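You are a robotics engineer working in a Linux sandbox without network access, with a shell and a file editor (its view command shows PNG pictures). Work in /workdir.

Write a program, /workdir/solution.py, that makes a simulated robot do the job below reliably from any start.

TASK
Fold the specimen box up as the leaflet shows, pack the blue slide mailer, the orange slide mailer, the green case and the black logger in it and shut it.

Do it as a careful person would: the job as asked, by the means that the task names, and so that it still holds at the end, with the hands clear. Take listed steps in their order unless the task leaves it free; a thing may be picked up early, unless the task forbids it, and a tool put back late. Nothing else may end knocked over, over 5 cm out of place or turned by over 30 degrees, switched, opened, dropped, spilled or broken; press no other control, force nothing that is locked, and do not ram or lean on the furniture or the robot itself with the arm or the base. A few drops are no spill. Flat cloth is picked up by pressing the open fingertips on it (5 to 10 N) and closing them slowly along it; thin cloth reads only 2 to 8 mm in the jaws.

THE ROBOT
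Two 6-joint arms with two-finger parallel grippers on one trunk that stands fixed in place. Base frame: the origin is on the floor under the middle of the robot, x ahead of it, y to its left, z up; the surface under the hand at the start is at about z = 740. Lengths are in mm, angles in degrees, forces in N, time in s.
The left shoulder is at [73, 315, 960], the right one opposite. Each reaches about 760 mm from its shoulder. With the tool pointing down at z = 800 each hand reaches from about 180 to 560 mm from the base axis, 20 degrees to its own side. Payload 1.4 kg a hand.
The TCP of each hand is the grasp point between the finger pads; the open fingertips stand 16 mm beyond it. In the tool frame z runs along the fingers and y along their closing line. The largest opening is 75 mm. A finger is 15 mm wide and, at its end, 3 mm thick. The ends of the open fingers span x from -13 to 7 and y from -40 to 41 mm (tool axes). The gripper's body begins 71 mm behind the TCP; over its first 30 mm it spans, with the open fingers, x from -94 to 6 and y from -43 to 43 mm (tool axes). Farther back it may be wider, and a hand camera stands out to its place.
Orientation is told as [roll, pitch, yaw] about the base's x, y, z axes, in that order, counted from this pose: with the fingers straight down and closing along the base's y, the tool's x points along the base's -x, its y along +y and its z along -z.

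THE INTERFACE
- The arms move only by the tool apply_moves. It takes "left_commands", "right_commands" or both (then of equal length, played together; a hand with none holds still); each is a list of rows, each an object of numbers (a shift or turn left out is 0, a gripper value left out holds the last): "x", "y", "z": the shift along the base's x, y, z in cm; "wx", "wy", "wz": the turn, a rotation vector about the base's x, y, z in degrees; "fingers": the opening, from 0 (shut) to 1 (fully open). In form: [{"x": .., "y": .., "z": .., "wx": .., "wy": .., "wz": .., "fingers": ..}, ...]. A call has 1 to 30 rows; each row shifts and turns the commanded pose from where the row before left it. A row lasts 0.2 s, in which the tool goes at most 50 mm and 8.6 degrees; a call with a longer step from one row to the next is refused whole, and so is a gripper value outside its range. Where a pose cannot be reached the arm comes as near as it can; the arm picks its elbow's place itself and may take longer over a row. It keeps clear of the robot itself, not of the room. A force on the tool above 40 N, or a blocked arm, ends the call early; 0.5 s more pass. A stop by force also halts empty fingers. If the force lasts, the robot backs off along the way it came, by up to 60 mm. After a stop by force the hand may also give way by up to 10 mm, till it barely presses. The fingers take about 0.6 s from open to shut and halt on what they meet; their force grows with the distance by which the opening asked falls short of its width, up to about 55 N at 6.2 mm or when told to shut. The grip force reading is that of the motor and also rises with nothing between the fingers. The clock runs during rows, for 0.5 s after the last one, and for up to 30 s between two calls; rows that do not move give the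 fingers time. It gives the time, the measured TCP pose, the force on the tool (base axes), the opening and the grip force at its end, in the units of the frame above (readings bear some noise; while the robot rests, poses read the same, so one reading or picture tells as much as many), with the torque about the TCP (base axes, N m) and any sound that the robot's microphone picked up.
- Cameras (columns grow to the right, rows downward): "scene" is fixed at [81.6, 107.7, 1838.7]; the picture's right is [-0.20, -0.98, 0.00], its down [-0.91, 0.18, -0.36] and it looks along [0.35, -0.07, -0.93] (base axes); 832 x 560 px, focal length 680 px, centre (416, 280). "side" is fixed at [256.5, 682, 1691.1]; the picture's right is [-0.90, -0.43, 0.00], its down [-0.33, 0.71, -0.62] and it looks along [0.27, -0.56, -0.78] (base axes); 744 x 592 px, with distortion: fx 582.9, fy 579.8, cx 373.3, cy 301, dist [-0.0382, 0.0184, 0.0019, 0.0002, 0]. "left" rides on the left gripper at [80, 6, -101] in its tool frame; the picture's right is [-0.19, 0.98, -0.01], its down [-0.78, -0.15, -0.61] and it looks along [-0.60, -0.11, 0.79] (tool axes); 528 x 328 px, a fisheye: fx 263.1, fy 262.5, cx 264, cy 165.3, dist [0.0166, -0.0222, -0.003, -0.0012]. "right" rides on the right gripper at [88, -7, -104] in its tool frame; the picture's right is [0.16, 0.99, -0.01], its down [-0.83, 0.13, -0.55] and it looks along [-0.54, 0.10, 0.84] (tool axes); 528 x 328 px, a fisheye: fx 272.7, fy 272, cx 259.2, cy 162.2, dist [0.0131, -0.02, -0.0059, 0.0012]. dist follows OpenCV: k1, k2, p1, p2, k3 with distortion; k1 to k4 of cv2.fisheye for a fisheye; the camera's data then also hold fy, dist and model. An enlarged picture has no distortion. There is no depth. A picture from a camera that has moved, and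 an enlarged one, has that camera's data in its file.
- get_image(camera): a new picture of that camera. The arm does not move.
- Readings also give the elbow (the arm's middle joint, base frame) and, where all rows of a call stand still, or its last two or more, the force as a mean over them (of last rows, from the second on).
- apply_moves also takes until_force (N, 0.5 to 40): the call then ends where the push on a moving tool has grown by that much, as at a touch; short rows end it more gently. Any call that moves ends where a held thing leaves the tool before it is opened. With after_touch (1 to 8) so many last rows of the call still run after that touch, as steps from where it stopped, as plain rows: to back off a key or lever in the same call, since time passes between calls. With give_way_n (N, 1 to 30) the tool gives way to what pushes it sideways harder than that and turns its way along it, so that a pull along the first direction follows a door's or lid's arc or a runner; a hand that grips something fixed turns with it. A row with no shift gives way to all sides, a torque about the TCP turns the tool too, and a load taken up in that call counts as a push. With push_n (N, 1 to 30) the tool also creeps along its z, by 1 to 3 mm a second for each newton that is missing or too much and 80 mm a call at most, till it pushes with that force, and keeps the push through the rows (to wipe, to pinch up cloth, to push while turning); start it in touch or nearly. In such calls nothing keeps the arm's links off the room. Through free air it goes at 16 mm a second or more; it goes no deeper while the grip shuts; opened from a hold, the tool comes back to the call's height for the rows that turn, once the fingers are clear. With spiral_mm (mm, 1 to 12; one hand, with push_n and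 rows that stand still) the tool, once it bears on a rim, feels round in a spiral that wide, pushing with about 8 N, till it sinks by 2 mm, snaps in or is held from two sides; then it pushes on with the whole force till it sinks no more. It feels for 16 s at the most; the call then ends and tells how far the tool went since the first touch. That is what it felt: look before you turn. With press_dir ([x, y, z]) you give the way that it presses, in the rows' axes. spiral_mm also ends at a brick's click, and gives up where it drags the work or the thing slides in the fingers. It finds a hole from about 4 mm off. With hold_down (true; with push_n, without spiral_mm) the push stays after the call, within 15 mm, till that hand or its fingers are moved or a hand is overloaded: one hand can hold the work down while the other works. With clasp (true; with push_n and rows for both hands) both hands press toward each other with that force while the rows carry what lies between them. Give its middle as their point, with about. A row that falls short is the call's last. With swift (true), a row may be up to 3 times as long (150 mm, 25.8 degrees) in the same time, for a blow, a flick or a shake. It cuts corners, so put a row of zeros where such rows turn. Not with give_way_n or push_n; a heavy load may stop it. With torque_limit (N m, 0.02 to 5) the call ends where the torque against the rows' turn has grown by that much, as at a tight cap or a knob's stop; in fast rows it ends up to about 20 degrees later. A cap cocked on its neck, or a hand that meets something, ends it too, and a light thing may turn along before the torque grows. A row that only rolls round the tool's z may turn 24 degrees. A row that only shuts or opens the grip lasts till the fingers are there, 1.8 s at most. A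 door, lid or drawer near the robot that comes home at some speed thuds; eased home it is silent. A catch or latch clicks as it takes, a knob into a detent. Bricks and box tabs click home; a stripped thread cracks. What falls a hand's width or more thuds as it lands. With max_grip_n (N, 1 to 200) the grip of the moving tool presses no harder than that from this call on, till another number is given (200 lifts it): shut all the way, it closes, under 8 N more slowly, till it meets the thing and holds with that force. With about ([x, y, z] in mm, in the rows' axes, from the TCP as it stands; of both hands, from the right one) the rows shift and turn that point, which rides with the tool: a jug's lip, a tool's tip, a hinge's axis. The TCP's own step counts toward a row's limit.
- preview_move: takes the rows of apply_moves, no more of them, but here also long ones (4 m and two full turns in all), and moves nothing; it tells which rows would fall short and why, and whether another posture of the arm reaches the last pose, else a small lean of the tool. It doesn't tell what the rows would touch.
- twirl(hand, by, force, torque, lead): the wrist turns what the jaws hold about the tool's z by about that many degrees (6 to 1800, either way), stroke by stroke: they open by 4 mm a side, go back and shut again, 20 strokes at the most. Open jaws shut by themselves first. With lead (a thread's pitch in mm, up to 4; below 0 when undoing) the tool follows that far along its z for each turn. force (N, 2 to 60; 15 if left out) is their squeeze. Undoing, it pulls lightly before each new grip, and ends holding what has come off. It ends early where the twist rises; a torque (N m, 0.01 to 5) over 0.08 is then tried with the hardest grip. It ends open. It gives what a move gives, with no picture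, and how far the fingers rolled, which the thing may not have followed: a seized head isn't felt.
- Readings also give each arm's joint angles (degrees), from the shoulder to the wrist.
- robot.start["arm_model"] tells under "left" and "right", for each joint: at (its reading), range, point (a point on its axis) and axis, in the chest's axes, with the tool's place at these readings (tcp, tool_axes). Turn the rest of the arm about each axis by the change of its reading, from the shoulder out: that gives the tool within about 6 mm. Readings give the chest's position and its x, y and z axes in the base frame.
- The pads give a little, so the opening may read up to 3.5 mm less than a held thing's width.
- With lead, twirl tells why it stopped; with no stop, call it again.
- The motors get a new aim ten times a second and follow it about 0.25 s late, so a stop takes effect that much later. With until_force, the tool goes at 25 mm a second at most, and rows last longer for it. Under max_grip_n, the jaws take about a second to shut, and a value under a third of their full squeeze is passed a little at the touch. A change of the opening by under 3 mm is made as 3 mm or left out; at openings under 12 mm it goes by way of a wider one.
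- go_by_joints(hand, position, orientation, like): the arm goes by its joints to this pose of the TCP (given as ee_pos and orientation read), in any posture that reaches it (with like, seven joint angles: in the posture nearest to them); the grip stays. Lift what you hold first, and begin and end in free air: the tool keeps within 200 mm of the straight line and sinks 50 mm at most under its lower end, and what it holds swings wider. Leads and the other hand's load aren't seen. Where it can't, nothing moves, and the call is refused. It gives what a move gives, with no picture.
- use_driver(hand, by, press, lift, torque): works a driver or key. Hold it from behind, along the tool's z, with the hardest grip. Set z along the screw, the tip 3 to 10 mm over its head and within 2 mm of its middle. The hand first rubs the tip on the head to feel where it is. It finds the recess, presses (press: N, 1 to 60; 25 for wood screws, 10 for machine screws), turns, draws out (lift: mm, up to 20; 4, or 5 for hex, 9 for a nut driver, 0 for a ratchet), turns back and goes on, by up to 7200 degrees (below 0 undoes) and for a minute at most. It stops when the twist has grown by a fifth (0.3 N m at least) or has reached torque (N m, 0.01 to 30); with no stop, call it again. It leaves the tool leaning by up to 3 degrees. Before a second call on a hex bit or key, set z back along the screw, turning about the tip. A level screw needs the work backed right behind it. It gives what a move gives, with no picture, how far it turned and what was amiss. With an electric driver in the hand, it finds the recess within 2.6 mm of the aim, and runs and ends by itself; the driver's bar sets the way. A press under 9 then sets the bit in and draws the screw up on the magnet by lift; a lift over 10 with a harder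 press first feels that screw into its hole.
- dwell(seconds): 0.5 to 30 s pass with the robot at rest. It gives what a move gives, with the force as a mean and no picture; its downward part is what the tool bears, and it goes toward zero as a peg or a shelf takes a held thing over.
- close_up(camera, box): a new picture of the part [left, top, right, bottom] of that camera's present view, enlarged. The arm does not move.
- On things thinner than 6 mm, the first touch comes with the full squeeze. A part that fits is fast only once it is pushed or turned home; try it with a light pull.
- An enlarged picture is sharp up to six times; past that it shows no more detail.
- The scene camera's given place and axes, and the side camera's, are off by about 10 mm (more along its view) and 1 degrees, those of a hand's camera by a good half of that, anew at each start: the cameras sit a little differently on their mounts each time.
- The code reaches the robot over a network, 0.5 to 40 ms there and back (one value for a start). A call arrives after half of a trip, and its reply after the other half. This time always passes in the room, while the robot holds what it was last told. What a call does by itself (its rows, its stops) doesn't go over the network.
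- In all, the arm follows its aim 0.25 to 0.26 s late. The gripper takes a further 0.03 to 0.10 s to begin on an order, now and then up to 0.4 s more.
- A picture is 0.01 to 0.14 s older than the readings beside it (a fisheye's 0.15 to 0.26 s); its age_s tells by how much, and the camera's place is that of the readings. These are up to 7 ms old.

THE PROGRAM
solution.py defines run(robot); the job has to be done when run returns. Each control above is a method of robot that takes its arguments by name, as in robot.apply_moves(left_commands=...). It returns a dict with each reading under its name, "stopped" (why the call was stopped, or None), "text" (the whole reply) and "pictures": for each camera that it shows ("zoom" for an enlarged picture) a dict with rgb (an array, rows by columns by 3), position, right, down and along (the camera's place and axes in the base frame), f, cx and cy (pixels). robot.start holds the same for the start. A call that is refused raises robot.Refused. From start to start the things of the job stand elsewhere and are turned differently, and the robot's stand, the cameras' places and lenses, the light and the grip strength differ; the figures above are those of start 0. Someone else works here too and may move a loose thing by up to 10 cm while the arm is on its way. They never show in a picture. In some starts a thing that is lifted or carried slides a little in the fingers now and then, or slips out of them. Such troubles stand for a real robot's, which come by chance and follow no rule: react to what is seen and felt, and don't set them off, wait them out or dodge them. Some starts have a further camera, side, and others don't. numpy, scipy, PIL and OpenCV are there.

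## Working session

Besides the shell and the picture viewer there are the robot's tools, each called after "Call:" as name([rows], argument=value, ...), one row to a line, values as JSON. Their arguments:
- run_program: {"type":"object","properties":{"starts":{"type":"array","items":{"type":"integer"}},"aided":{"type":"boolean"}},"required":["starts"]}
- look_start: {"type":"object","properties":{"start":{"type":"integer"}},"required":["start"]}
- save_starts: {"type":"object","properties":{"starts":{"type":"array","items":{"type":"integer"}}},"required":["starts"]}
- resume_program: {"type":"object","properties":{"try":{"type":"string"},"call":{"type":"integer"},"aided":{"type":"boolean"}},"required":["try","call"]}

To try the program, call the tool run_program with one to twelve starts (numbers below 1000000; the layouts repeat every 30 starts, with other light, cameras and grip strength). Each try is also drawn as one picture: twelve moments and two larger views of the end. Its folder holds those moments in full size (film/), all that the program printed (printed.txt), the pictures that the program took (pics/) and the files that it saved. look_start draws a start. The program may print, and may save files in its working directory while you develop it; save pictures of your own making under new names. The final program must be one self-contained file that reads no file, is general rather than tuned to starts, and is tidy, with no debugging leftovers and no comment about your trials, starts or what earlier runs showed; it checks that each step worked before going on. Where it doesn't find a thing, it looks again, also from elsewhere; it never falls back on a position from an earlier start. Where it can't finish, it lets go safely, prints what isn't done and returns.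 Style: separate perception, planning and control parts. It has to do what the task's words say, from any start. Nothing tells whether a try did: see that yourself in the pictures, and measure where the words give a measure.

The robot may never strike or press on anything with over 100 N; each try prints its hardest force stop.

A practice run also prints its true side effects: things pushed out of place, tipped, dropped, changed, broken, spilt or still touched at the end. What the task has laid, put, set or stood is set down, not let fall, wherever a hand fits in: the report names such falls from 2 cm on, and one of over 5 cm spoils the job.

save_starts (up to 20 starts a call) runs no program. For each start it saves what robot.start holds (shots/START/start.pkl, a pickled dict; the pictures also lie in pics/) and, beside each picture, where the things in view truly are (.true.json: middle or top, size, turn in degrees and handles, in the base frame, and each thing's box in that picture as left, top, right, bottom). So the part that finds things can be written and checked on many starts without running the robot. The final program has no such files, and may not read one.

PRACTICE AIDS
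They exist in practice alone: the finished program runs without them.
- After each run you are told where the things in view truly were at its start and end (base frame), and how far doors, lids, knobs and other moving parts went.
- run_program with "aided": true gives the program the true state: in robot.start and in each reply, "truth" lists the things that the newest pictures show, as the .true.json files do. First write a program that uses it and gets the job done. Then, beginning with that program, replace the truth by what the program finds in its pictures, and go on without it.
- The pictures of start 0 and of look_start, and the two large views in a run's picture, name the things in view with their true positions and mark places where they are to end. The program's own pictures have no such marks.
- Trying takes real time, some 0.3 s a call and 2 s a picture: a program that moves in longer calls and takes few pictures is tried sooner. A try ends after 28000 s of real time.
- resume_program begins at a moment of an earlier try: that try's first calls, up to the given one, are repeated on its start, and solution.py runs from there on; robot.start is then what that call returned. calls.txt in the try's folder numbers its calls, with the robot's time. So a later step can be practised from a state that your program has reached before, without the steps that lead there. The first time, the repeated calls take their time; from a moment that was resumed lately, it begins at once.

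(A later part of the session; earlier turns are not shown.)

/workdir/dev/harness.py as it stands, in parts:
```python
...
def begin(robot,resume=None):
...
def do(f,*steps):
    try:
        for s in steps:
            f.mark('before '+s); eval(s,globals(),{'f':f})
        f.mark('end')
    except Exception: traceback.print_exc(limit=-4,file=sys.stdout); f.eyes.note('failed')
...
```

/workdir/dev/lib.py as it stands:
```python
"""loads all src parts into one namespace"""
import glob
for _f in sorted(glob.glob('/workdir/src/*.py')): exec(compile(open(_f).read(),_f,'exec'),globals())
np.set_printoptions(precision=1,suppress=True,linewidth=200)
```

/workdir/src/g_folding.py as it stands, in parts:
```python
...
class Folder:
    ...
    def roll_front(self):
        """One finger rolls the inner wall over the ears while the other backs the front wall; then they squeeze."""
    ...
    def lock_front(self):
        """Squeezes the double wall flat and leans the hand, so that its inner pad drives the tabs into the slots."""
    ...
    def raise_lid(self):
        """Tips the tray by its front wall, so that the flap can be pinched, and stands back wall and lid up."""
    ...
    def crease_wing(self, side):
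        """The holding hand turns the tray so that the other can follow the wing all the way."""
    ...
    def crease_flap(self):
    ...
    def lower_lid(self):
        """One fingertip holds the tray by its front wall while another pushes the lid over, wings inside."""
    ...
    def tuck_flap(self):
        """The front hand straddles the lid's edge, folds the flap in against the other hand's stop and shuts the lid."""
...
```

```bash
cd /workdir && cat src/g_folding.py; cat dev/harness.py; cat dev/o dev/m
```

```text
# ======================================================================================
# The job: folding
# ======================================================================================



class Folder:
    """Folds the box. `lid` and `front` name the hands on those sides of it."""

    def __init__(self, hands, eyes, lid):
        self.hands, self.arms, self.room, self.eyes = hands, hands.arms, hands.room, eyes
        self.lid, self.front = lid, HANDS[lid == 'left']
        self.home = Box(np.diag([1.0, SIDE[lid], 1.0]), vec(395, 0, self.room.table + CARD))

    def pressing(self, hand, point, lean=25):
        """Fingertips on the card at a flat point, the hand leaning to its own end of the box."""
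        end = V if hand == self.lid else -V
        return self.room.box.aim(point + CARD * W, leaning(-W, end, lean), end)

    def drag(self, goal):
        """Both hands press on the flat blank and slide it toward a pose."""
        hands, box = self.hands, self.room.box
        spots = {self.front: vec(10, -110, CARD), self.lid: vec(10, 200, CARD)}
        for hand, spot in spots.items():
            hands.travel(hand, touching(hand, box.point(spot) + 45 * W), 0)
        self.arms.move({hand: [touching(hand, box.point(spot) + 6 * W), touching(hand, box.point(spot), -8 * W)]
                        for hand, spot in spots.items()}, speed=60)
        turn, shift = wrap(heading(goal.R[:, 0]) - heading(box.R[:, 0])), goal.t - box.t
        paths = {}
        for hand, spot in spots.items():
            points = np.array([box.moved(k * shift, k * turn * W).point(spot) for k in np.linspace(0, 1, 9)])
            paths[hand] = [touching(hand, b, 3 * unit(b - a) - 8 * W) for a, b in zip(points, points[1:])]
        self.arms.move(paths, speed=60, rest=2)
        hands.lift_off(*HANDS)
        self.room.box = goal

    def raise_blank(self):
        """Holds the far side wall down and tips the rest up by its near edge, till the near wall can be pinched."""
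        hands, box, hand = self.hands, self.room.box, self.lid
        hands.press(self.front, self.pressing(self.front, vec(124, 0, 0), 35), 20)

        def opening_at(angle):
            return np.interp(angle, (25, 55), (FULL_OPENING, 30))

        def pad_at(angle, overlap=0.0, push=0.0, lift=0.0, gap=0.0):
            edge = box.tipped('far side', angle).point(vec(-142.3, 5, -CARD), 'near side')
            lean = np.interp(angle, (5, 40), (20, 30))
            R = tool_axes(box.way(leaning(leaning(-W, -U, 6), V, lean)), box.way(V))
            at = TIP + vec(6, -np.sign(R[:, 1] @ box.way(U)) * opening_at(angle) / 2, 0)
            return Aim.of(edge + overlap * R[:, 2] - gap * box.way(U), R, at, box.way(vec(push, 0, lift)))

        hands.travel(hand, pad_at(0, -50, gap=14), FULL_OPENING)
        self.arms.move({hand: [pad_at(0, -5, gap=14), pad_at(0, 1, 0, -2.5, gap=14), pad_at(0, 1, 2, -2.5), pad_at(0, 1, 7, -2)]}, speed=40)
        angles = np.r_[steps(0, 20, 2), steps(20, 59, 3)]
        path = [pad_at(a, np.interp(a, (25, 55), (1, 25)), np.interp(a, (10, 20, 30), (6, 4.5, 3.5)),
                       np.interp(a, (0, 10, 25, 45), (0, 1.3, 0.8, -1.2))) for a in angles]
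        for part in (slice(0, 14), slice(14, 99)):
            self.arms.move({hand: path[part]}, {hand: opening_at(angles[part])})
            self.eyes.note('lift')
        shut = path[-1].shifted(-15 * box.way(U))
        self.arms.move({hand: [path[-1].blend(shut, k) for k in steps(0, 1, 0.25)]}, {hand: 30 * steps(1, 0, 0.25)}, rest=3)
        self.arms.wait(15)
        self.room.box, hands.grips[hand] = propped(box, self.arms.where(hand))
        self.eyes.note('pinched')

    def fold_near_wall(self):
        hands, box = self.hands, self.room.box
        tipped, bent = box.angles['far side'], box.angles['near side']
        rest = springs_back_to(tipped, 15)
        hands.carry([box.tipped('far side', a).folded({'near side': bent + tipped - a}) for a in steps(tipped, rest, 4)])
        hands.lift_off(self.front)
        hands.park(self.front)
        flat = box.tipped('far side', 0).folded({'far side': rest})
        hands.carry([flat.rolled(-a).folded({'near side': bent + tipped - a}) for a in steps(rest, 0, 4)])
        self.centre(22)
        self.eyes.note('down')
        hands.fold('near side', 149)
        self.eyes.note('over')
        hands.crease('near side', 149, 30)
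        self.centre()
        self.eyes.note('near')

    def centre(self, turn=0.0):
        """Slides the held box to the working pose; `turn` brings the lid toward the robot."""
        pose = self.home.moved(turn=turn * SIDE[self.lid] * W)
        self.hands.slide(pose.R, pose.t)

    def fold_far_wall(self):
        hands = self.hands
        self.eyes.see()
        hands.pinch(self.front, wall_grip('far side', -1, 24, depth=20), self.room.box.folded({'far side': 88}))
        hands.release(self.lid)
        hands.park(self.lid)
        self.centre()
        self.eyes.note('far pinched')
        hands.fold('far side', 149)
        self.eyes.note('over')
        hands.crease('far side', 149, 30)
        hands.release(self.front, standoff=35)
        self.eyes.note('far')

    def fold_ears(self, end):
        hands = self.hands
        worker, holder, v = (self.front, self.lid, 200) if end == 'front' else (self.lid, self.front, -165)
        hands.press(holder, self.pressing(holder, v * V, 25), 10)
        for side in ('near', 'far'):
            name = f'{side} {end} ear'
            self.eyes.see()
            hands.pinch(worker, ear_grip(name, 8), self.room.box.folded({name: 15, side + ' side': 87}), opening=65, standoff=35)
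            hands.crease(name, 158, 14)
            hands.release(worker, 20, 35)
            self.eyes.note('ear done')
        hands.lift_off(holder)

    def raise_front(self):
        """Lifts the front end by the near wall, so that the inner wall can be pinched, and stands the front up."""
        hands = self.hands
        hands.park(self.front)
        self.eyes.see()
        hands.pinch(self.lid, wall_grip('near side', 1, 22, v=35, depth=26), self.room.box.folded({'near side': 87}), opening=45)
        self.centre()
        flat = self.room.box
        hands.carry([flat.tipped('back', a) for a in steps(0, 20, 4)])
        self.eyes.note('pitched')
        hands.pinch(self.front, Grip('inner', vec(15, -165, 0), V, -U), self.room.box.folded({'front': 28}))
        self.eyes.note('inner pinched')
        hands.carry([flat.tipped('back', a).folded({'front': 48 - a}) for a in steps(20, 0, 4)])
        hands.fold('front', 90)
        self.eyes.note('front up')
        hands.crease('front', 90, 8)
        hands.release(self.front, 40, 45)
        hands.release(self.lid)

    def roll_front(self):
        """One finger rolls the inner wall over the ears while the other backs the front wall; then they squeeze."""
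        hands, hand = self.hands, self.front
        self.eyes.see()
        hands.press(self.lid, self.pressing(self.lid, 55 * V, 42), 20)
        box = self.room.box

        def straddle(front, rolled, gap=0.0, extra=0.0):
            ridge = min(0.82 * rolled, 97)
            state = box.folded({'front': front, 'ridge': ridge, 'inner': rolled - ridge})
            inward = state.way(W, 'inner')
            point = state.point(vec(0, np.interp(rolled, (0, 90), (-172, -180)), -CARD), 'inner') - gap * inward
            R = tool_axes(box.way(leaning(-W, -V, np.interp(rolled, (70, 140), (25, 2)))), box.way(-U))
            across = R[:, 1] @ box.way(V)
            backing = np.interp(rolled, (90, 115), (-89, -83))
            opening = 56 if rolled < 90 else (box.local(point)[1] - backing) / abs(across)
            at = TIP + np.sign(across) * (opening / 2 + np.interp(rolled, (60, 90), (3, 0))) * V
            push = np.interp(rolled, (0, 15, 90), (0 if gap else 1, 4, 6)) * inward
            if rolled > 75:
                push = box.way(vec(0, np.interp(rolled, (95, 115), (1.5, 3)), -np.interp(rolled, (95, 125), (6, 8)) - extra))
            return Aim.of(point, R, at, push), opening

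        def play(moves):
            self.arms.move({hand: [aim for aim, _ in moves]}, {hand: [opening for _, opening in moves]}, speed=50)

        rest = box.angles['front']
        behind = straddle(rest, 0, 18)[0]
        outside = behind.shifted(-35 * box.way(V))
        hands.travel(hand, outside.shifted(40 * W), 56)
        self.arms.move({hand: [outside, behind]})
        play([straddle(a, 0) for a in steps(rest, 90, 6)] + [straddle(90, a) for a in steps(0, 112, 7)])
        extra = 0.0
        for rolled in (124, 134, 144, 154):
            play([straddle(90, rolled, extra=extra)])
            extra += self.arms.insist(hand, -W, 10 - extra)
            self.eyes.note(f'rolling {extra}', box.point(-60 * V), 110)
        self.room.box = box = box.folded({'front': 90, 'ridge': 90, 'inner': 90})
        grip = Grip('front', vec(0, -81.55 - 12, 3.4), V, -U)
        start, opening = self.arms.aim(hand), self.arms.arm[hand].opening
        self.arms.move({hand: [start.blend(grip.on(box), k) for k in steps(0, 1, 0.15)]},
                       {hand: 10 + (opening - 10) * steps(1, 0, 0.15)})
        hands.grips[hand] = grip

    def lock_front(self):
        """Squeezes the double wall flat and leans the hand, so that its inner pad drives the tabs into the slots."""
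        hands, arms, hand, box = self.hands, self.arms, self.front, self.room.box
        grip = hands.grips[hand]._replace(point=vec(0, -81.55 - 15, 3.4))
        clicks = arms.clicks
        for attempt in range(4):
            arms.grip(hand, 0, rest=5, max_grip_n=200)
            if arms.width(hand) > 9.5:
                arms.wait(15)
            self.eyes.note('squeezed', box.point(-60 * V), 110)
            arms.grip(hand, 14, rest=3)
            arms.move({hand: [grip.on(box)]})
            arms.grip(hand, 0, rest=7, max_grip_n=22 + 5 * attempt)
            arms.move({hand: [grip._replace(along=leaning(V, W, lean)).on(box, -5 * W) for lean in (8, 15, 22)]}, turning=20, rest=3)
            self.eyes.note('leaned', box.point(-60 * V), 110)
            arms.move({hand: [grip.on(box)]})
            if arms.clicks > clicks:
                break
        arms.grip(hand, 45, max_grip_n=200)
        hands.release(hand, 45, 60)
        self.room.box = box.folded({'near side': 90, 'far side': 90})
        hands.lift_off(self.lid)
        hands.park(self.lid)
        self.eyes.see()
        hands.press(hand, self.room.box.aim(vec(0, -75.5, 53), -W, -U), 28)
        arms.wait(2)
        self.eyes.note('pressed', box.point(-60 * V), 110)
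        hands.lift_off(hand)

    def raise_lid(self):
        """Tips the tray by its front wall, so that the flap can be pinched, and stands back wall and lid up."""
        hands = self.hands
        self.eyes.see()
        hands.pinch(self.front, FRONT_GRIP, opening=45, standoff=45)
        self.centre()
        flat = self.room.box
        hands.carry([flat.pitched(a) for a in steps(0, 20, 4)])
        self.room.box = self.room.box.folded({'back': -3})
        self.eyes.note('pitched', self.room.box.point(150 * V), 230)
        hands.pinch(self.lid, FLAP_GRIP, self.room.box.folded({'flap': 12}), standoff=40)
        self.eyes.note('flap pinched', self.room.box.point(150 * V), 230)
        hands.carry([flat.folded({'back': 30 - 1.65 * a, 'flap': 8}).pitched(a) for a in steps(20, 0, 4)])
        hands.carry([flat.folded({'back': a, 'lid': 4, 'flap': 0}) for a in steps(30, 92, 6)])
        self.eyes.note('lid up', self.room.box.point(100 * V), 200)
        self.arms.wait(8)
        hands.carry([flat.folded({'back': a}) for a in steps(92, springs_back_to(90, 8), 6)])
        hands.release(self.lid, 40, 45)
        self.eyes.note('lid raised', self.room.box.point(100 * V), 200)

    def crease_wing(self, side):
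        """The holding hand turns the tray so that the other can follow the wing all the way."""
        hands, name = self.hands, side + ' wing'
        self.centre({'near': 7, 'far': 24}[side])
        self.eyes.see()
        hands.pinch(self.lid, wing_grip(name), self.room.box.folded({name: {'near': 50, 'far': 30}[side]}), standoff=45)
        self.eyes.note('wing pinched', self.room.box.point(150 * V + 80 * W))
        hands.fold(name, 156)
        self.eyes.note('wing', self.room.box.point(150 * V + 80 * W))
        hands.crease(name, 156, 30)
        hands.release(self.lid, 30, 50)
        self.eyes.note('wing done', self.room.box.point(150 * V + 80 * W))

    def crease_flap(self):
        hands = self.hands
        self.centre()
        self.eyes.see()
        box = self.room.box
        hands.pinch(self.lid, FLAP_GRIP, opening=60, standoff=40)
        start, back = box.angles['flap'], box.angles['back']
        hands.carry([box.folded({'flap': a, 'back': np.interp(a, (60, 110), (back, 32))}) for a in steps(start, 110, 6)])
        self.eyes.note('flap', self.room.box.point(150 * V + 80 * W))
        hands.carry([box.folded({'flap': a, 'back': np.interp(a, (55, 110), (back, 32))}) for a in steps(110, 55, 6)])
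        hands.release(self.lid, 30, 45)
        hands.release(self.front, 35, 50)
        self.eyes.note('flap done', self.room.box.point(150 * V + 80 * W))

    def lower_lid(self):
        """One fingertip holds the tray by its front wall while another pushes the lid over, wings inside."""
        hands, hand = self.hands, self.lid
        self.eyes.see()
        box = self.room.box
        steady = box.aim(vec(0, -76, 53), leaning(-W, -V, 42), -U)
        hands.press(self.front, steady, 16)

        def finger(back, lid, gap=0.0):
            state = box.folded({'back': back, 'lid': lid})
            lean = np.interp(back + lid, (45, 100, 150), (68, 40, 42))
            R = tool_axes(box.way(leaning(leaning(-W, V, lean), -U, np.interp(back + lid, (60, 150), (25, 0)))), box.way(-U))
            reach = np.interp(back + lid, (110, 150), (245, 215))
            return Aim.of(state.point(vec(0, reach, -CARD - 2 - gap), 'lid'), R, force=state.way(W, 'lid') * (0 if gap else 2))

        back, lid = box.angles['back'], box.angles['lid']
        start = finger(back, lid, 15)
        hands.travel(hand, start.backed(55), 0)
        self.arms.move({hand: [start] + [finger(a, lid + (a - back) / 8) for a in steps(back, 90, 5)]}, speed=70)
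        self.eyes.note('upright', box.point(80 * W))
        for a, b in ((lid + 6, 42), (42, 62)):
            self.arms.move({hand: [finger(90, a) for a in steps(a, b, 5)],
                            self.front: [steady.pushing(box.way(vec(0, 2, -16)))]}, speed=50)
            self.eyes.note('lowering', box.point(80 * W))
        self.room.box = box.folded({'back': 90, 'lid': 62})
        self.arms.move({self.front: [steady, steady.shifted(box.way(vec(0, -60, 12)))]})

    def tuck_flap(self):
        """The front hand straddles the lid's edge, folds the flap in against the other hand's stop and shuts the lid."""
        hands, arms, hand = self.hands, self.arms, self.front
        self.eyes.see()
        box = self.room.box

        def straddle(lid, flap, gap=0.0, push=0.0):
            """One fingertip lies on the lid and the other on the flap."""
            state = box.folded({'back': 90, 'lid': lid, 'flap': flap})
            top, face = state.point(vec(0, 258, -CARD - gap), 'lid'), state.point(vec(0, 308, -CARD - gap), 'flap')
            along = cross(box.way(U), top - face)
            R = tool_axes(along * -np.sign(along[2]), box.way(-U))
            return Aim.of((top + face) / 2, R, force=box.way(vec(0, push, 0 if gap else -2))), np.linalg.norm(top - face)

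        def play(moves, **others):
            arms.move({hand: [aim for aim, _ in moves], **others}, {hand: [opening for _, opening in moves]}, speed=40)

        lid, flap = box.angles['lid'], box.angles['flap']
        R = tool_axes(box.way(leaning(-W, -V, 35)), box.way(-U))
        inner_tip = TIP + np.sign(R[:, 1] @ box.way(V)) * 35 * V
        hold = Aim.of(box.point(vec(0, 270, -CARD), 'lid'), R, inner_tip)
        hands.travel(hand, hold.shifted(35 * W), 70)
        lower = Aim.of(box.folded({'back': 90, 'lid': 70}).point(vec(0, 270, -CARD), 'lid'), R, inner_tip, -2 * W)
        arms.move({hand: [hold, lower]}, speed=40)
        self.eyes.note('taken', box.point(60 * W))
        self.room.box = box.folded({'back': 90, 'lid': 70})
        stop = box.aim(vec(0, 84, 36), leaning(-W, V, 55), V, at=TIP - 6 * U)
        arms.move({self.lid: [arms.aim(self.lid).backed(40)]})
        hands.travel(self.lid, stop.shifted(box.way(vec(0, 35, 15))), 70)
        arms.move({self.lid: [stop.shifted(box.way(12 * V)), stop]}, speed=40)
        self.eyes.note('stop', box.point(60 * W))
        angles = steps(flap, 108, 8)
        pushes = np.interp(angles, (flap, 108), (1, 8))
        play([straddle(68, a, push=push) for a, push in zip(angles, pushes)],
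             **{self.lid: [stop.pushing(box.way(-push * V)) for push in pushes]})
        self.eyes.note('flap in', box.point(60 * W))
        play([straddle(a, 108, push=8) for a in steps(68, 79, 3)])
        self.eyes.note('tucked', box.point(60 * W))
        R = tool_axes(box.way(leaning(-W, -V, 20)), box.way(-U))
        inner_tip = TIP + np.sign(R[:, 1] @ box.way(V)) * 30 * V
        down = [Aim.of(box.folded({'back': 90, 'lid': a}).point(vec(0, 258, -CARD), 'lid'), R, inner_tip, -force * W)
                for a, force in ((80, 2), (85, 4), (90, 6), (90, 14))]
        arms.move({hand: down, self.lid: [stop]}, {hand: [60]}, speed=30)
        self.eyes.note('shut', box.point(60 * W))
        arms.move({self.lid: [stop.backed(60)]})
        arms.wait(20)
        hands.lift_off(hand, height=70)
        self.eyes.note('off', box.point(60 * W))
        arms.wait(10)
        self.eyes.note('later', box.point(60 * W))
"""practice harness: truth as eyes, state keeping for resume, compact log"""
from lib import *
import pickle, sys, glob, traceback
TRUE={'front':'front wall','ridge':'wall top','inner':'inner wall','back':'back wall','lid':'lid','flap':'lid flap'}
def truename(n,mirror):
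    if n in TRUE: return TRUE[n]
    s,r=n.split(' ',1); return ('right' if (s=='far')!=mirror else 'left')+' '+{'wing':'lid wing'}.get(r,r)
SHORT=lambda n:''.join(w[0] for w in n.split()) if ' ' in n else n
class Spy:
    """counts calls, keeps truth"""
    def __init__(s,robot,n=0): s.r=robot; s.start=robot.start; s.n=n; s.truth=robot.start.get('truth'); s.Refused=robot.Refused; s.pics=0
    def __getattr__(s,name):
        def f(**k):
            r=getattr(s.r,name)(**k); s.n+=1
            if r.get('truth'): s.truth=r['truth']
            if r.get('pictures'): s.pics+=1
            snd=[l[:200] for l in r['text'].split('\n') if l.strip() and not l.startswith(('left','right','chest','clock'))] if name in('apply_moves','dwell') else 0
            if snd: print(f'   [{s.n}]',snd)
            return r
        return f
class TruthEyes:
    def __init__(s,spy,arms,room,cams): s.spy,s.arms,s.room,s.cams=spy,arms,room,cams; s.shots=('side',)
    def things(s): return {t['name'].replace('specimen box ',''):t for t in s.spy.truth}
    def angles(s):
        T=s.things(); m=np.linalg.det(s.room.box.R)<0
        return {n:T[truename(n,m)]['now'] for n in PANELS if n!='base' and truename(n,m) in T}
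    def see(s):
        T=s.things(); b=s.room.box; t=T['specimen box']; d=np.linalg.det(b.R)
        if t['tilt']<4:
            R=rot(t['yaw']*W)@np.diag([np.sign(d),1,1]); b=Box(R,vec(*t['centre'][:2],s.room.table+1.5),b.angles)
        s.room.box=b.folded(s.angles())
    def snap(s,P=None,half=150,cams=None):
        for cam in cams or s.shots:
            c=s.cams[cam]; d=(s.room.box.t+30*W if P is None else P)-c['position']; z=d@c['along']
            u,v=c['f']*(d@c['right'])/z+c['cx'],c['f']*(d@c['down'])/z+c['cy']; a=half*c['f']/z; H,Wd=c['rgb'].shape[:2]
            s.spy.close_up(camera=cam,box=[int(x) for x in(max(0,u-a*1.4),max(0,v-a),min(Wd,u+a*1.4),min(H,v+a))])
    def note(s,tag,P=None,half=170,snap=True):
        if snap: s.snap(P,half)
        t=s.things().get('specimen box',{}); o=f"[{s.spy.n}|{s.arms.reply['clock']:.0f}s|p{s.spy.pics}] {tag}: box{t.get('centre')} y{t.get('yaw')} t{t.get('tilt')} "
        o+=' '.join(f'{SHORT(n)}={a:.0f}' for n,a in s.angles().items())
        for h in HANDS:
            a=s.arms.aim(h)
            if a.p[2]<1000 and abs(a.p[1])<380 : o+=f" |{h[0]} e{(s.arms.where(h).point()-a.point()).round()} F{s.arms.force(h).round()} g{s.arms.width(h)}/{s.arms.reply[h+'_grasp_force']:.0f}"
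        print(o.replace('.0,',',').replace('.0]',']').replace('. ',' ').replace('.]',']').replace('  ',' ').replace('  ',' '))
OFFS={'right':np.array([0.59,-0.29,0.81,-1.11,2.07,2.]),'left':np.array([1.09,-2.57,4.51,-5.41,1.02,1.15])}
def begin(robot,resume=None):
    sys.stdout=open('out.txt','w',buffering=1)
    spy=Spy(robot); arms=Arms(spy); room=Room(); room.table=739.7; hands=Hands(arms,room)
    eyes=TruthEyes(spy,arms,room,pickle.load(open('/workdir/shots/0/start.pkl','rb'))['pictures']); f=Folder(hands,eyes,'left'); f.hist={}
    if resume:
        H=pickle.load(open(glob.glob(f'/workdir/runs/{resume}_*/hist.pkl')[0],'rb')); f.hist={k:v for k,v in H.items() if k<=robot.start['clock']+0.3}
        st=pickle.loads(f.hist[max(f.hist)]); spy.n=st['n']; room.__dict__.update(st['room']); hands.grips=st['grips']
        for h in HANDS: arms.arm[h].__dict__.update(st[h])
    else:
        for h in HANDS: arms.arm[h].offsets=OFFS[h]; arms.arm[h].rebase(robot.start)
        room.table=739.7; room.box=Box(rot(-6.85*W),vec(473,-13,741.2))
    def mark(tag):
        f.hist[arms.reply['clock']]=pickle.dumps(dict(n=spy.n,room=room.__dict__,grips=hands.grips,**{h:arms.arm[h].__dict__ for h in HANDS}))
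        pickle.dump(f.hist,open('hist.pkl','wb')); print(f'== {tag}: call {spy.n}')
    f.mark=mark; return f
def do(f,*steps):
    try:
        for s in steps:
            f.mark('before '+s); eval(s,globals(),{'f':f})
        f.mark('end')
    except Exception: traceback.print_exc(limit=-4,file=sys.stdout); f.eyes.note('failed')
def canon(f,cx=400,y=0,n=3):
    goal=f.home
    for i in range(n):
        b=f.room.box
        if np.linalg.norm(b.t-goal.t)<10 and abs(heading(b.R[:,0]))<3: break
        f.drag(goal); f.eyes.see(); f.eyes.note('dragged',snap=False)
#!/bin/bash
cat $(ls -d /workdir/runs/${1:-}* | tail -1)/out.txt | sed -E "s/ [a-z]+=-?[01]\b//g" | sed 's/  */ /g; s/\[ /[/g; s/-0\b/0/g'
#!/bin/bash
# m run cols width n1 n2 ... : montage of the n-th pictures of a run (as counted by the harness)
d=$(ls -d /workdir/runs/$1_* | head -1); c=$2; w=$3; shift 3; all=($(ls $d/pics/*.png | grep -v /000_)); f=""
if [ $# -eq 0 ]; then f=${all[@]}; else for n in "$@"; do f="$f ${all[$((n-1))]}"; done; fi
rm -f /workdir/pics/m.png; python3 /workdir/dev/mont.py /workdir/pics/m.png $c $w $f
```

```bash
cd /workdir; cat > solution.py <<'E'
import sys; sys.path.insert(0,'/workdir/dev')
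from harness import *
def run(robot):
    f=begin(robot,'023')
    do(f,"f.roll_front()","f.lock_front()","f.raise_lid()","f.crease_wing('near')","f.crease_wing('far')","f.crease_flap()","f.lower_lid()","f.tuck_flap()")
E
```

```text
Run022 (resume 020@10): walls+4 ears OK (call 92 = before raise_front, 112 = before roll_front). Lift got 15mm lag at 54deg (cause?). raise_front OK. roll_front FAILED: front wall went to 95 (stop), ears pushed to 120, inner wall landed on ears.
Roll failure analysis: with sides at 80 the front wall passes between them and levers ears in. Need sides >=86 (pinch to 146deg; ears bend back ~2.7deg/deg past 133; near wall needs blank yawed +20). Ridge crease folds first, inner stays ~14 until ridge is down. Keep >=8deg joint-limit margin (offsets).
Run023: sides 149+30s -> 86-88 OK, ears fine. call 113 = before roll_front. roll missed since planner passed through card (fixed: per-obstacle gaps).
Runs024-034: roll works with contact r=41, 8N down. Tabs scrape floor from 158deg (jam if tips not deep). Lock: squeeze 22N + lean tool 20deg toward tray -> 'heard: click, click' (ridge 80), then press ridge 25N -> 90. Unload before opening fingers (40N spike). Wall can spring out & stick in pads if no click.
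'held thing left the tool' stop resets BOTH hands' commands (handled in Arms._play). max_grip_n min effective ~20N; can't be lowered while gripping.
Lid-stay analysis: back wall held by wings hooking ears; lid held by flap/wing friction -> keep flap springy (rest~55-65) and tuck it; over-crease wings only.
```

Call:
resume_program(try="023_start0", call=113, aided=true)

```text
start 0: the program ran to its end; ended at 514 s after 67 calls; force stops 0; side effects: referral front is still touched; referral inner is still touched; picture: runs/035_start0/film.png
truly, at the start (base frame, mm): specimen box middle [473.0, -13.0, 741.0], turned -7.0 degrees; blue slide mailer middle [622.0, -324.0, 748.0], turned -24.0 degrees; specimen box inside top [473.0, -11.0, 743.0], turned -7.0 degrees; orange slide mailer middle [668.0, 454.0, 748.0], turned -146.0 degrees; green case middle [535.0, 404.0, 749.0], turned 144.0 degrees; black logger middle [449.0, 414.0, 748.0], turned -19.0 degrees; specimen box inner wall middle [453.0, -176.0, 741.0], turned to -0.0 degrees (shut 90.0, open 0.0); specimen box wall top middle [456.0, -148.0, 741.0], turned to -0.0 degrees (shut 90.0, open 0.0); specimen box left front ear middle [344.0, -105.0, 741.0], turned to -0.0 degrees (shut 90.0, open 0.0); specimen box front wall middle [460.0, -119.0, 741.0], turned to -0.0 degrees (shut 90.0, open 0.0); specimen box right front ear middle [576.0, -133.0, 741.0], turned to -0.0 degrees (shut 90.0, open 0.0)
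truly, at the end (base frame, mm): specimen box middle [395.0, 1.0, 741.0], turned 23.0 degrees; blue slide mailer middle [622.0, -324.0, 748.0], turned -24.0 degrees; specimen box inside top [395.0, 2.0, 743.0], turned 23.0 degrees; orange slide mailer middle [668.0, 454.0, 748.0], turned -146.0 degrees; green case middle [535.0, 404.0, 749.0], turned 144.0 degrees; black logger middle [449.0, 414.0, 748.0], turned -19.0 degrees; specimen box wall top middle [426.0, -71.0, 793.0], turned to 86.7 degrees (shut 90.0, open 0.0); specimen box inner wall middle [425.0, -68.0, 768.0], turned to 93.9 degrees (shut 90.0, open 0.0); specimen box front wall middle [428.0, -74.0, 767.0], turned to 89.5 degrees (shut 90.0, open 0.0); specimen box left front ear middle [369.0, -96.0, 767.0], turned to 89.6 degrees (shut 90.0, open 0.0); specimen box right front ear middle [484.0, -46.0, 767.0], turned to 89.6 degrees (shut 90.0, open 0.0); specimen box lid flap middle [295.0, 234.0, 884.0], turned to -1.2 degrees (shut 90.0, open 0.0); specimen box left side middle [311.0, -35.0, 767.0], turned to 89.0 degrees (shut 90.0, open 0.0); specimen box right side middle [480.0, 37.0, 767.0], turned to 89.0 degrees (shut 90.0, open 0.0); specimen box lid middle [323.0, 169.0, 817.0], turned to 17.7 degrees (shut 90.0, open 0.0); specimen box left lid wing middle [224.0, 129.0, 819.0], turned to 0.0 degrees (shut 90.0, open 0.0)
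truly, parts that move: specimen box inner wall turns from 90 (shut) to 0 (open) degrees: -0 at the start, -0 to 110.7 on the way, 93.9 at the end; specimen box wall top turns from 90 (shut) to 0 (open) degrees: -0 at the start, -0 to 98.2 on the way, 86.7 at the end; specimen box left front ear turns from 90 (shut) to 0 (open) degrees: -0 at the start, -0 to 94 on the way, 89.6 at the end; specimen box front wall turns from 90 (shut) to 0 (open) degrees: -0 at the start, -0 to 90.6 on the way, 89.5 at the end; specimen box right front ear turns from 90 (shut) to 0 (open) degrees: -0 at the start, -0 to 93.9 on the way, 89.6 at the end; specimen box left back ear turns from 90 (shut) to 0 (open) degrees: 89.4 at the start, 89.4 to 89.4 on the way, 89.4 at the end; specimen box left side turns from 90 (shut) to 0 (open) degrees: 86 at the start, 86 to 90.5 on the way, 89 at the end; specimen box back wall turns from 90 (shut) to 0 (open) degrees: 0.6 at the start, 0.6 to 5.6 on the way, 0.7 at the end
```

```bash
cd /workdir && dev/o; dev/m 035 4 450
```

```text
== before f.roll_front(): call 113
[120|381s|p1] rolling 0.0: box[399, 1, 741] y0.0 t0 front=91 ridge=98 inner=23 fs=90 ffe=93 fbe=90 ns=90 nfe=93 nbe=89 |l e[-3 7 -1] F[-2 1 23] g0.0/41 |r e[0 1 -1] F[2 -3 6] g43.2/1
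[122|382s|p2] rolling 0.0: box[399, 1, 741] y0.0 t0 front=91 ridge=98 inner=31 fs=90 ffe=93 fbe=90 ns=90 nfe=93 nbe=89 |l e[-3 7 -1] F[-2 1 23] g0.0/41 |r e[0 1 1] F[-1 -2 6] g38.2/2
[124|383s|p3] rolling 0.0: box[399, 1, 741] y0.0 t0 front=90 ridge=98 inner=49 fs=90 ffe=92 fbe=90 ns=90 nfe=92 nbe=89 |l e[-3 7 -1] F[-2 2 23] g0.0/41 |r e[0 0 -2] F[-2 -3 5] g30.6/2
[126|385s|p4] rolling 0.0: box[399, 1, 741] y0.0 t0 front=90 ridge=98 inner=56 fs=90 ffe=92 fbe=90 ns=90 nfe=92 nbe=89 |l e[-3 7 -1] F[-2 1 24] g0.0/42 |r e[1 1 -3] F[0 -1 4] g27.6/2
 [127] ['stopped in row 8 (right hand): the held thing left the tool; the commanded pose is now the measured one']
== before f.lock_front(): call 128
[130|390s|p5] squeezed: box[399, -1, 741] y0.0 t0 front=90 ridge=69 inner=111 fs=88 ffe=90 fbe=90 ns=88 nfe=90 nbe=89 |l e[-4 8 -2] F[-1 0 24] g0.0/41 |r e[1 -3 0] F[0 0 1] g8.4/44
 [134] ['heard: click, click']
[135|397s|p6] leaned: box[399, 0, 749] y0.0 t6 front=90 ridge=80 inner=100 back=6 fs=89 ffe=90 fbe=90 ns=89 nfe=90 nbe=89 |l e[-4 8 -2] F[-2 2 28] g0.0/41 |r e[1 -3 11] F[-1 -5 5] g16.6/23
[145|418s|p7] pressed: box[399, -1, 741] y0.0 t0 front=90 ridge=86 inner=93 fs=89 ffe=90 fbe=90 ns=89 nfe=90 nbe=89 |r e[-2 -5 -6] F[1 0 25] g0.0/42
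== before f.raise_lid(): call 146
[152|430s|p8] pitched: box[396, -7, 769] y-1.0 t20 front=90 ridge=87 inner=94 fs=89 ffe=90 fbe=90 ns=89 nfe=90 nbe=89 |r e[0 -3 -1] F[1 0 1] g8.6/55
[156|437s|p9] flap pinched: box[396, -7, 768] y-1.0 t19 front=90 ridge=86 inner=94 lid=-2 flap=12 fs=89 ffe=90 ns=89 nfe=90 |l e[-5 3 -4] F[0 0 1] g2.0/55 |r e[0 -2 -1] F[0 1 0] g8.6/55
[159|442s|p10] lid up: box[395, -2, 741] y0.0 t0 front=90 ridge=87 inner=94 lid=39 flap=-3 fs=89 ffe=90 ns=89 nfe=90 |l e[-1 12 2] F[-2 1 3] g1.8/55 |r e[-2 -2 0] F[-1 -1 0] g8.6/55
[164|456s|p11] lid raised: box[395, -2, 741] y-1.0 t0 front=90 ridge=87 inner=94 fs=89 ffe=90 fbe=90 ns=89 nfe=90 nbe=89 |l e[-6 9 -3] F[1 1 0] g39.8/0 |r e[-2 -2 0] F[0 0 1] g8.6/56
== before f.crease_wing('near'): call 164
[170|471s|p12] wing pinched: box[395, 1, 741] y6.0 t0 front=90 ridge=87 inner=94 lid=18 fs=89 ffe=90 ns=89 nfe=90 |l e[-3 7 -5] F[-1 0 -1] g0.0/41 |r e[-2 0 0] F[0 0 0] g8.6/55
[172|475s|p13] wing: box[395, 2, 741] y5.0 t0 front=90 ridge=87 inner=94 lid=18 fs=89 ffe=90 ns=89 nfe=90 |l e[-4 9 -5] F[-1 0 0] g0.0/40 |r e[-1 1 0] F[0 0 1] g8.6/55
[178|512s|p14] wing done: box[395, 2, 741] y5.0 t0 front=90 ridge=87 inner=94 lid=18 fs=89 ffe=90 ns=89 nfe=90 |l e[-4 9 -5] F[0 1 -1] g30.0/0 |r e[-1 1 0] F[1 0 1] g8.6/55
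== before f.crease_wing('far'): call 178
Traceback (most recent call last):
 File "<string>", line 1, in <module>
 File "/workdir/src/g_folding.py", line 231, in crease_wing
 hands.pinch(self.lid, wing_grip(name), self.room.box.folded({name: {'near': 50, 'far': 30}[side]}), standoff=45)
 ~~~~~~~~~~~^^^^^^^^^^^^^^^^^^^^^^^^^^^^^^^^^^^^^^^^^^^^^^^^^^^^^^^^^^^^^^^^^^^^^^^^^^^^^^^^^^^^^^^^^^^^^^^^^^^^^
 File "/workdir/src/f_hands.py", line 43, in pinch
 self.travel(hand, around.backed(standoff), opening)
 ~~~~~~~~~~~^^^^^^^^^^^^^^^^^^^^^^^^^^^^^^^^^^^^^^^^
 File "/workdir/src/f_hands.py", line 15, in travel
 raise Trouble(f'the {hand} hand has no way to {aim.point().round()}')
lib.Trouble: the left hand has no way to [441. 198. 925.]
[180|514s|p15] failed: box[395, 1, 741] y23.0 t0 front=90 ridge=87 inner=94 lid=18 fs=89 ffe=90 ns=89 nfe=90 |l e[-4 9 -5] F[1 -1 0] g30.0/0 |r e[-1 1 0] F[-1 -1 0] g8.6/55
```

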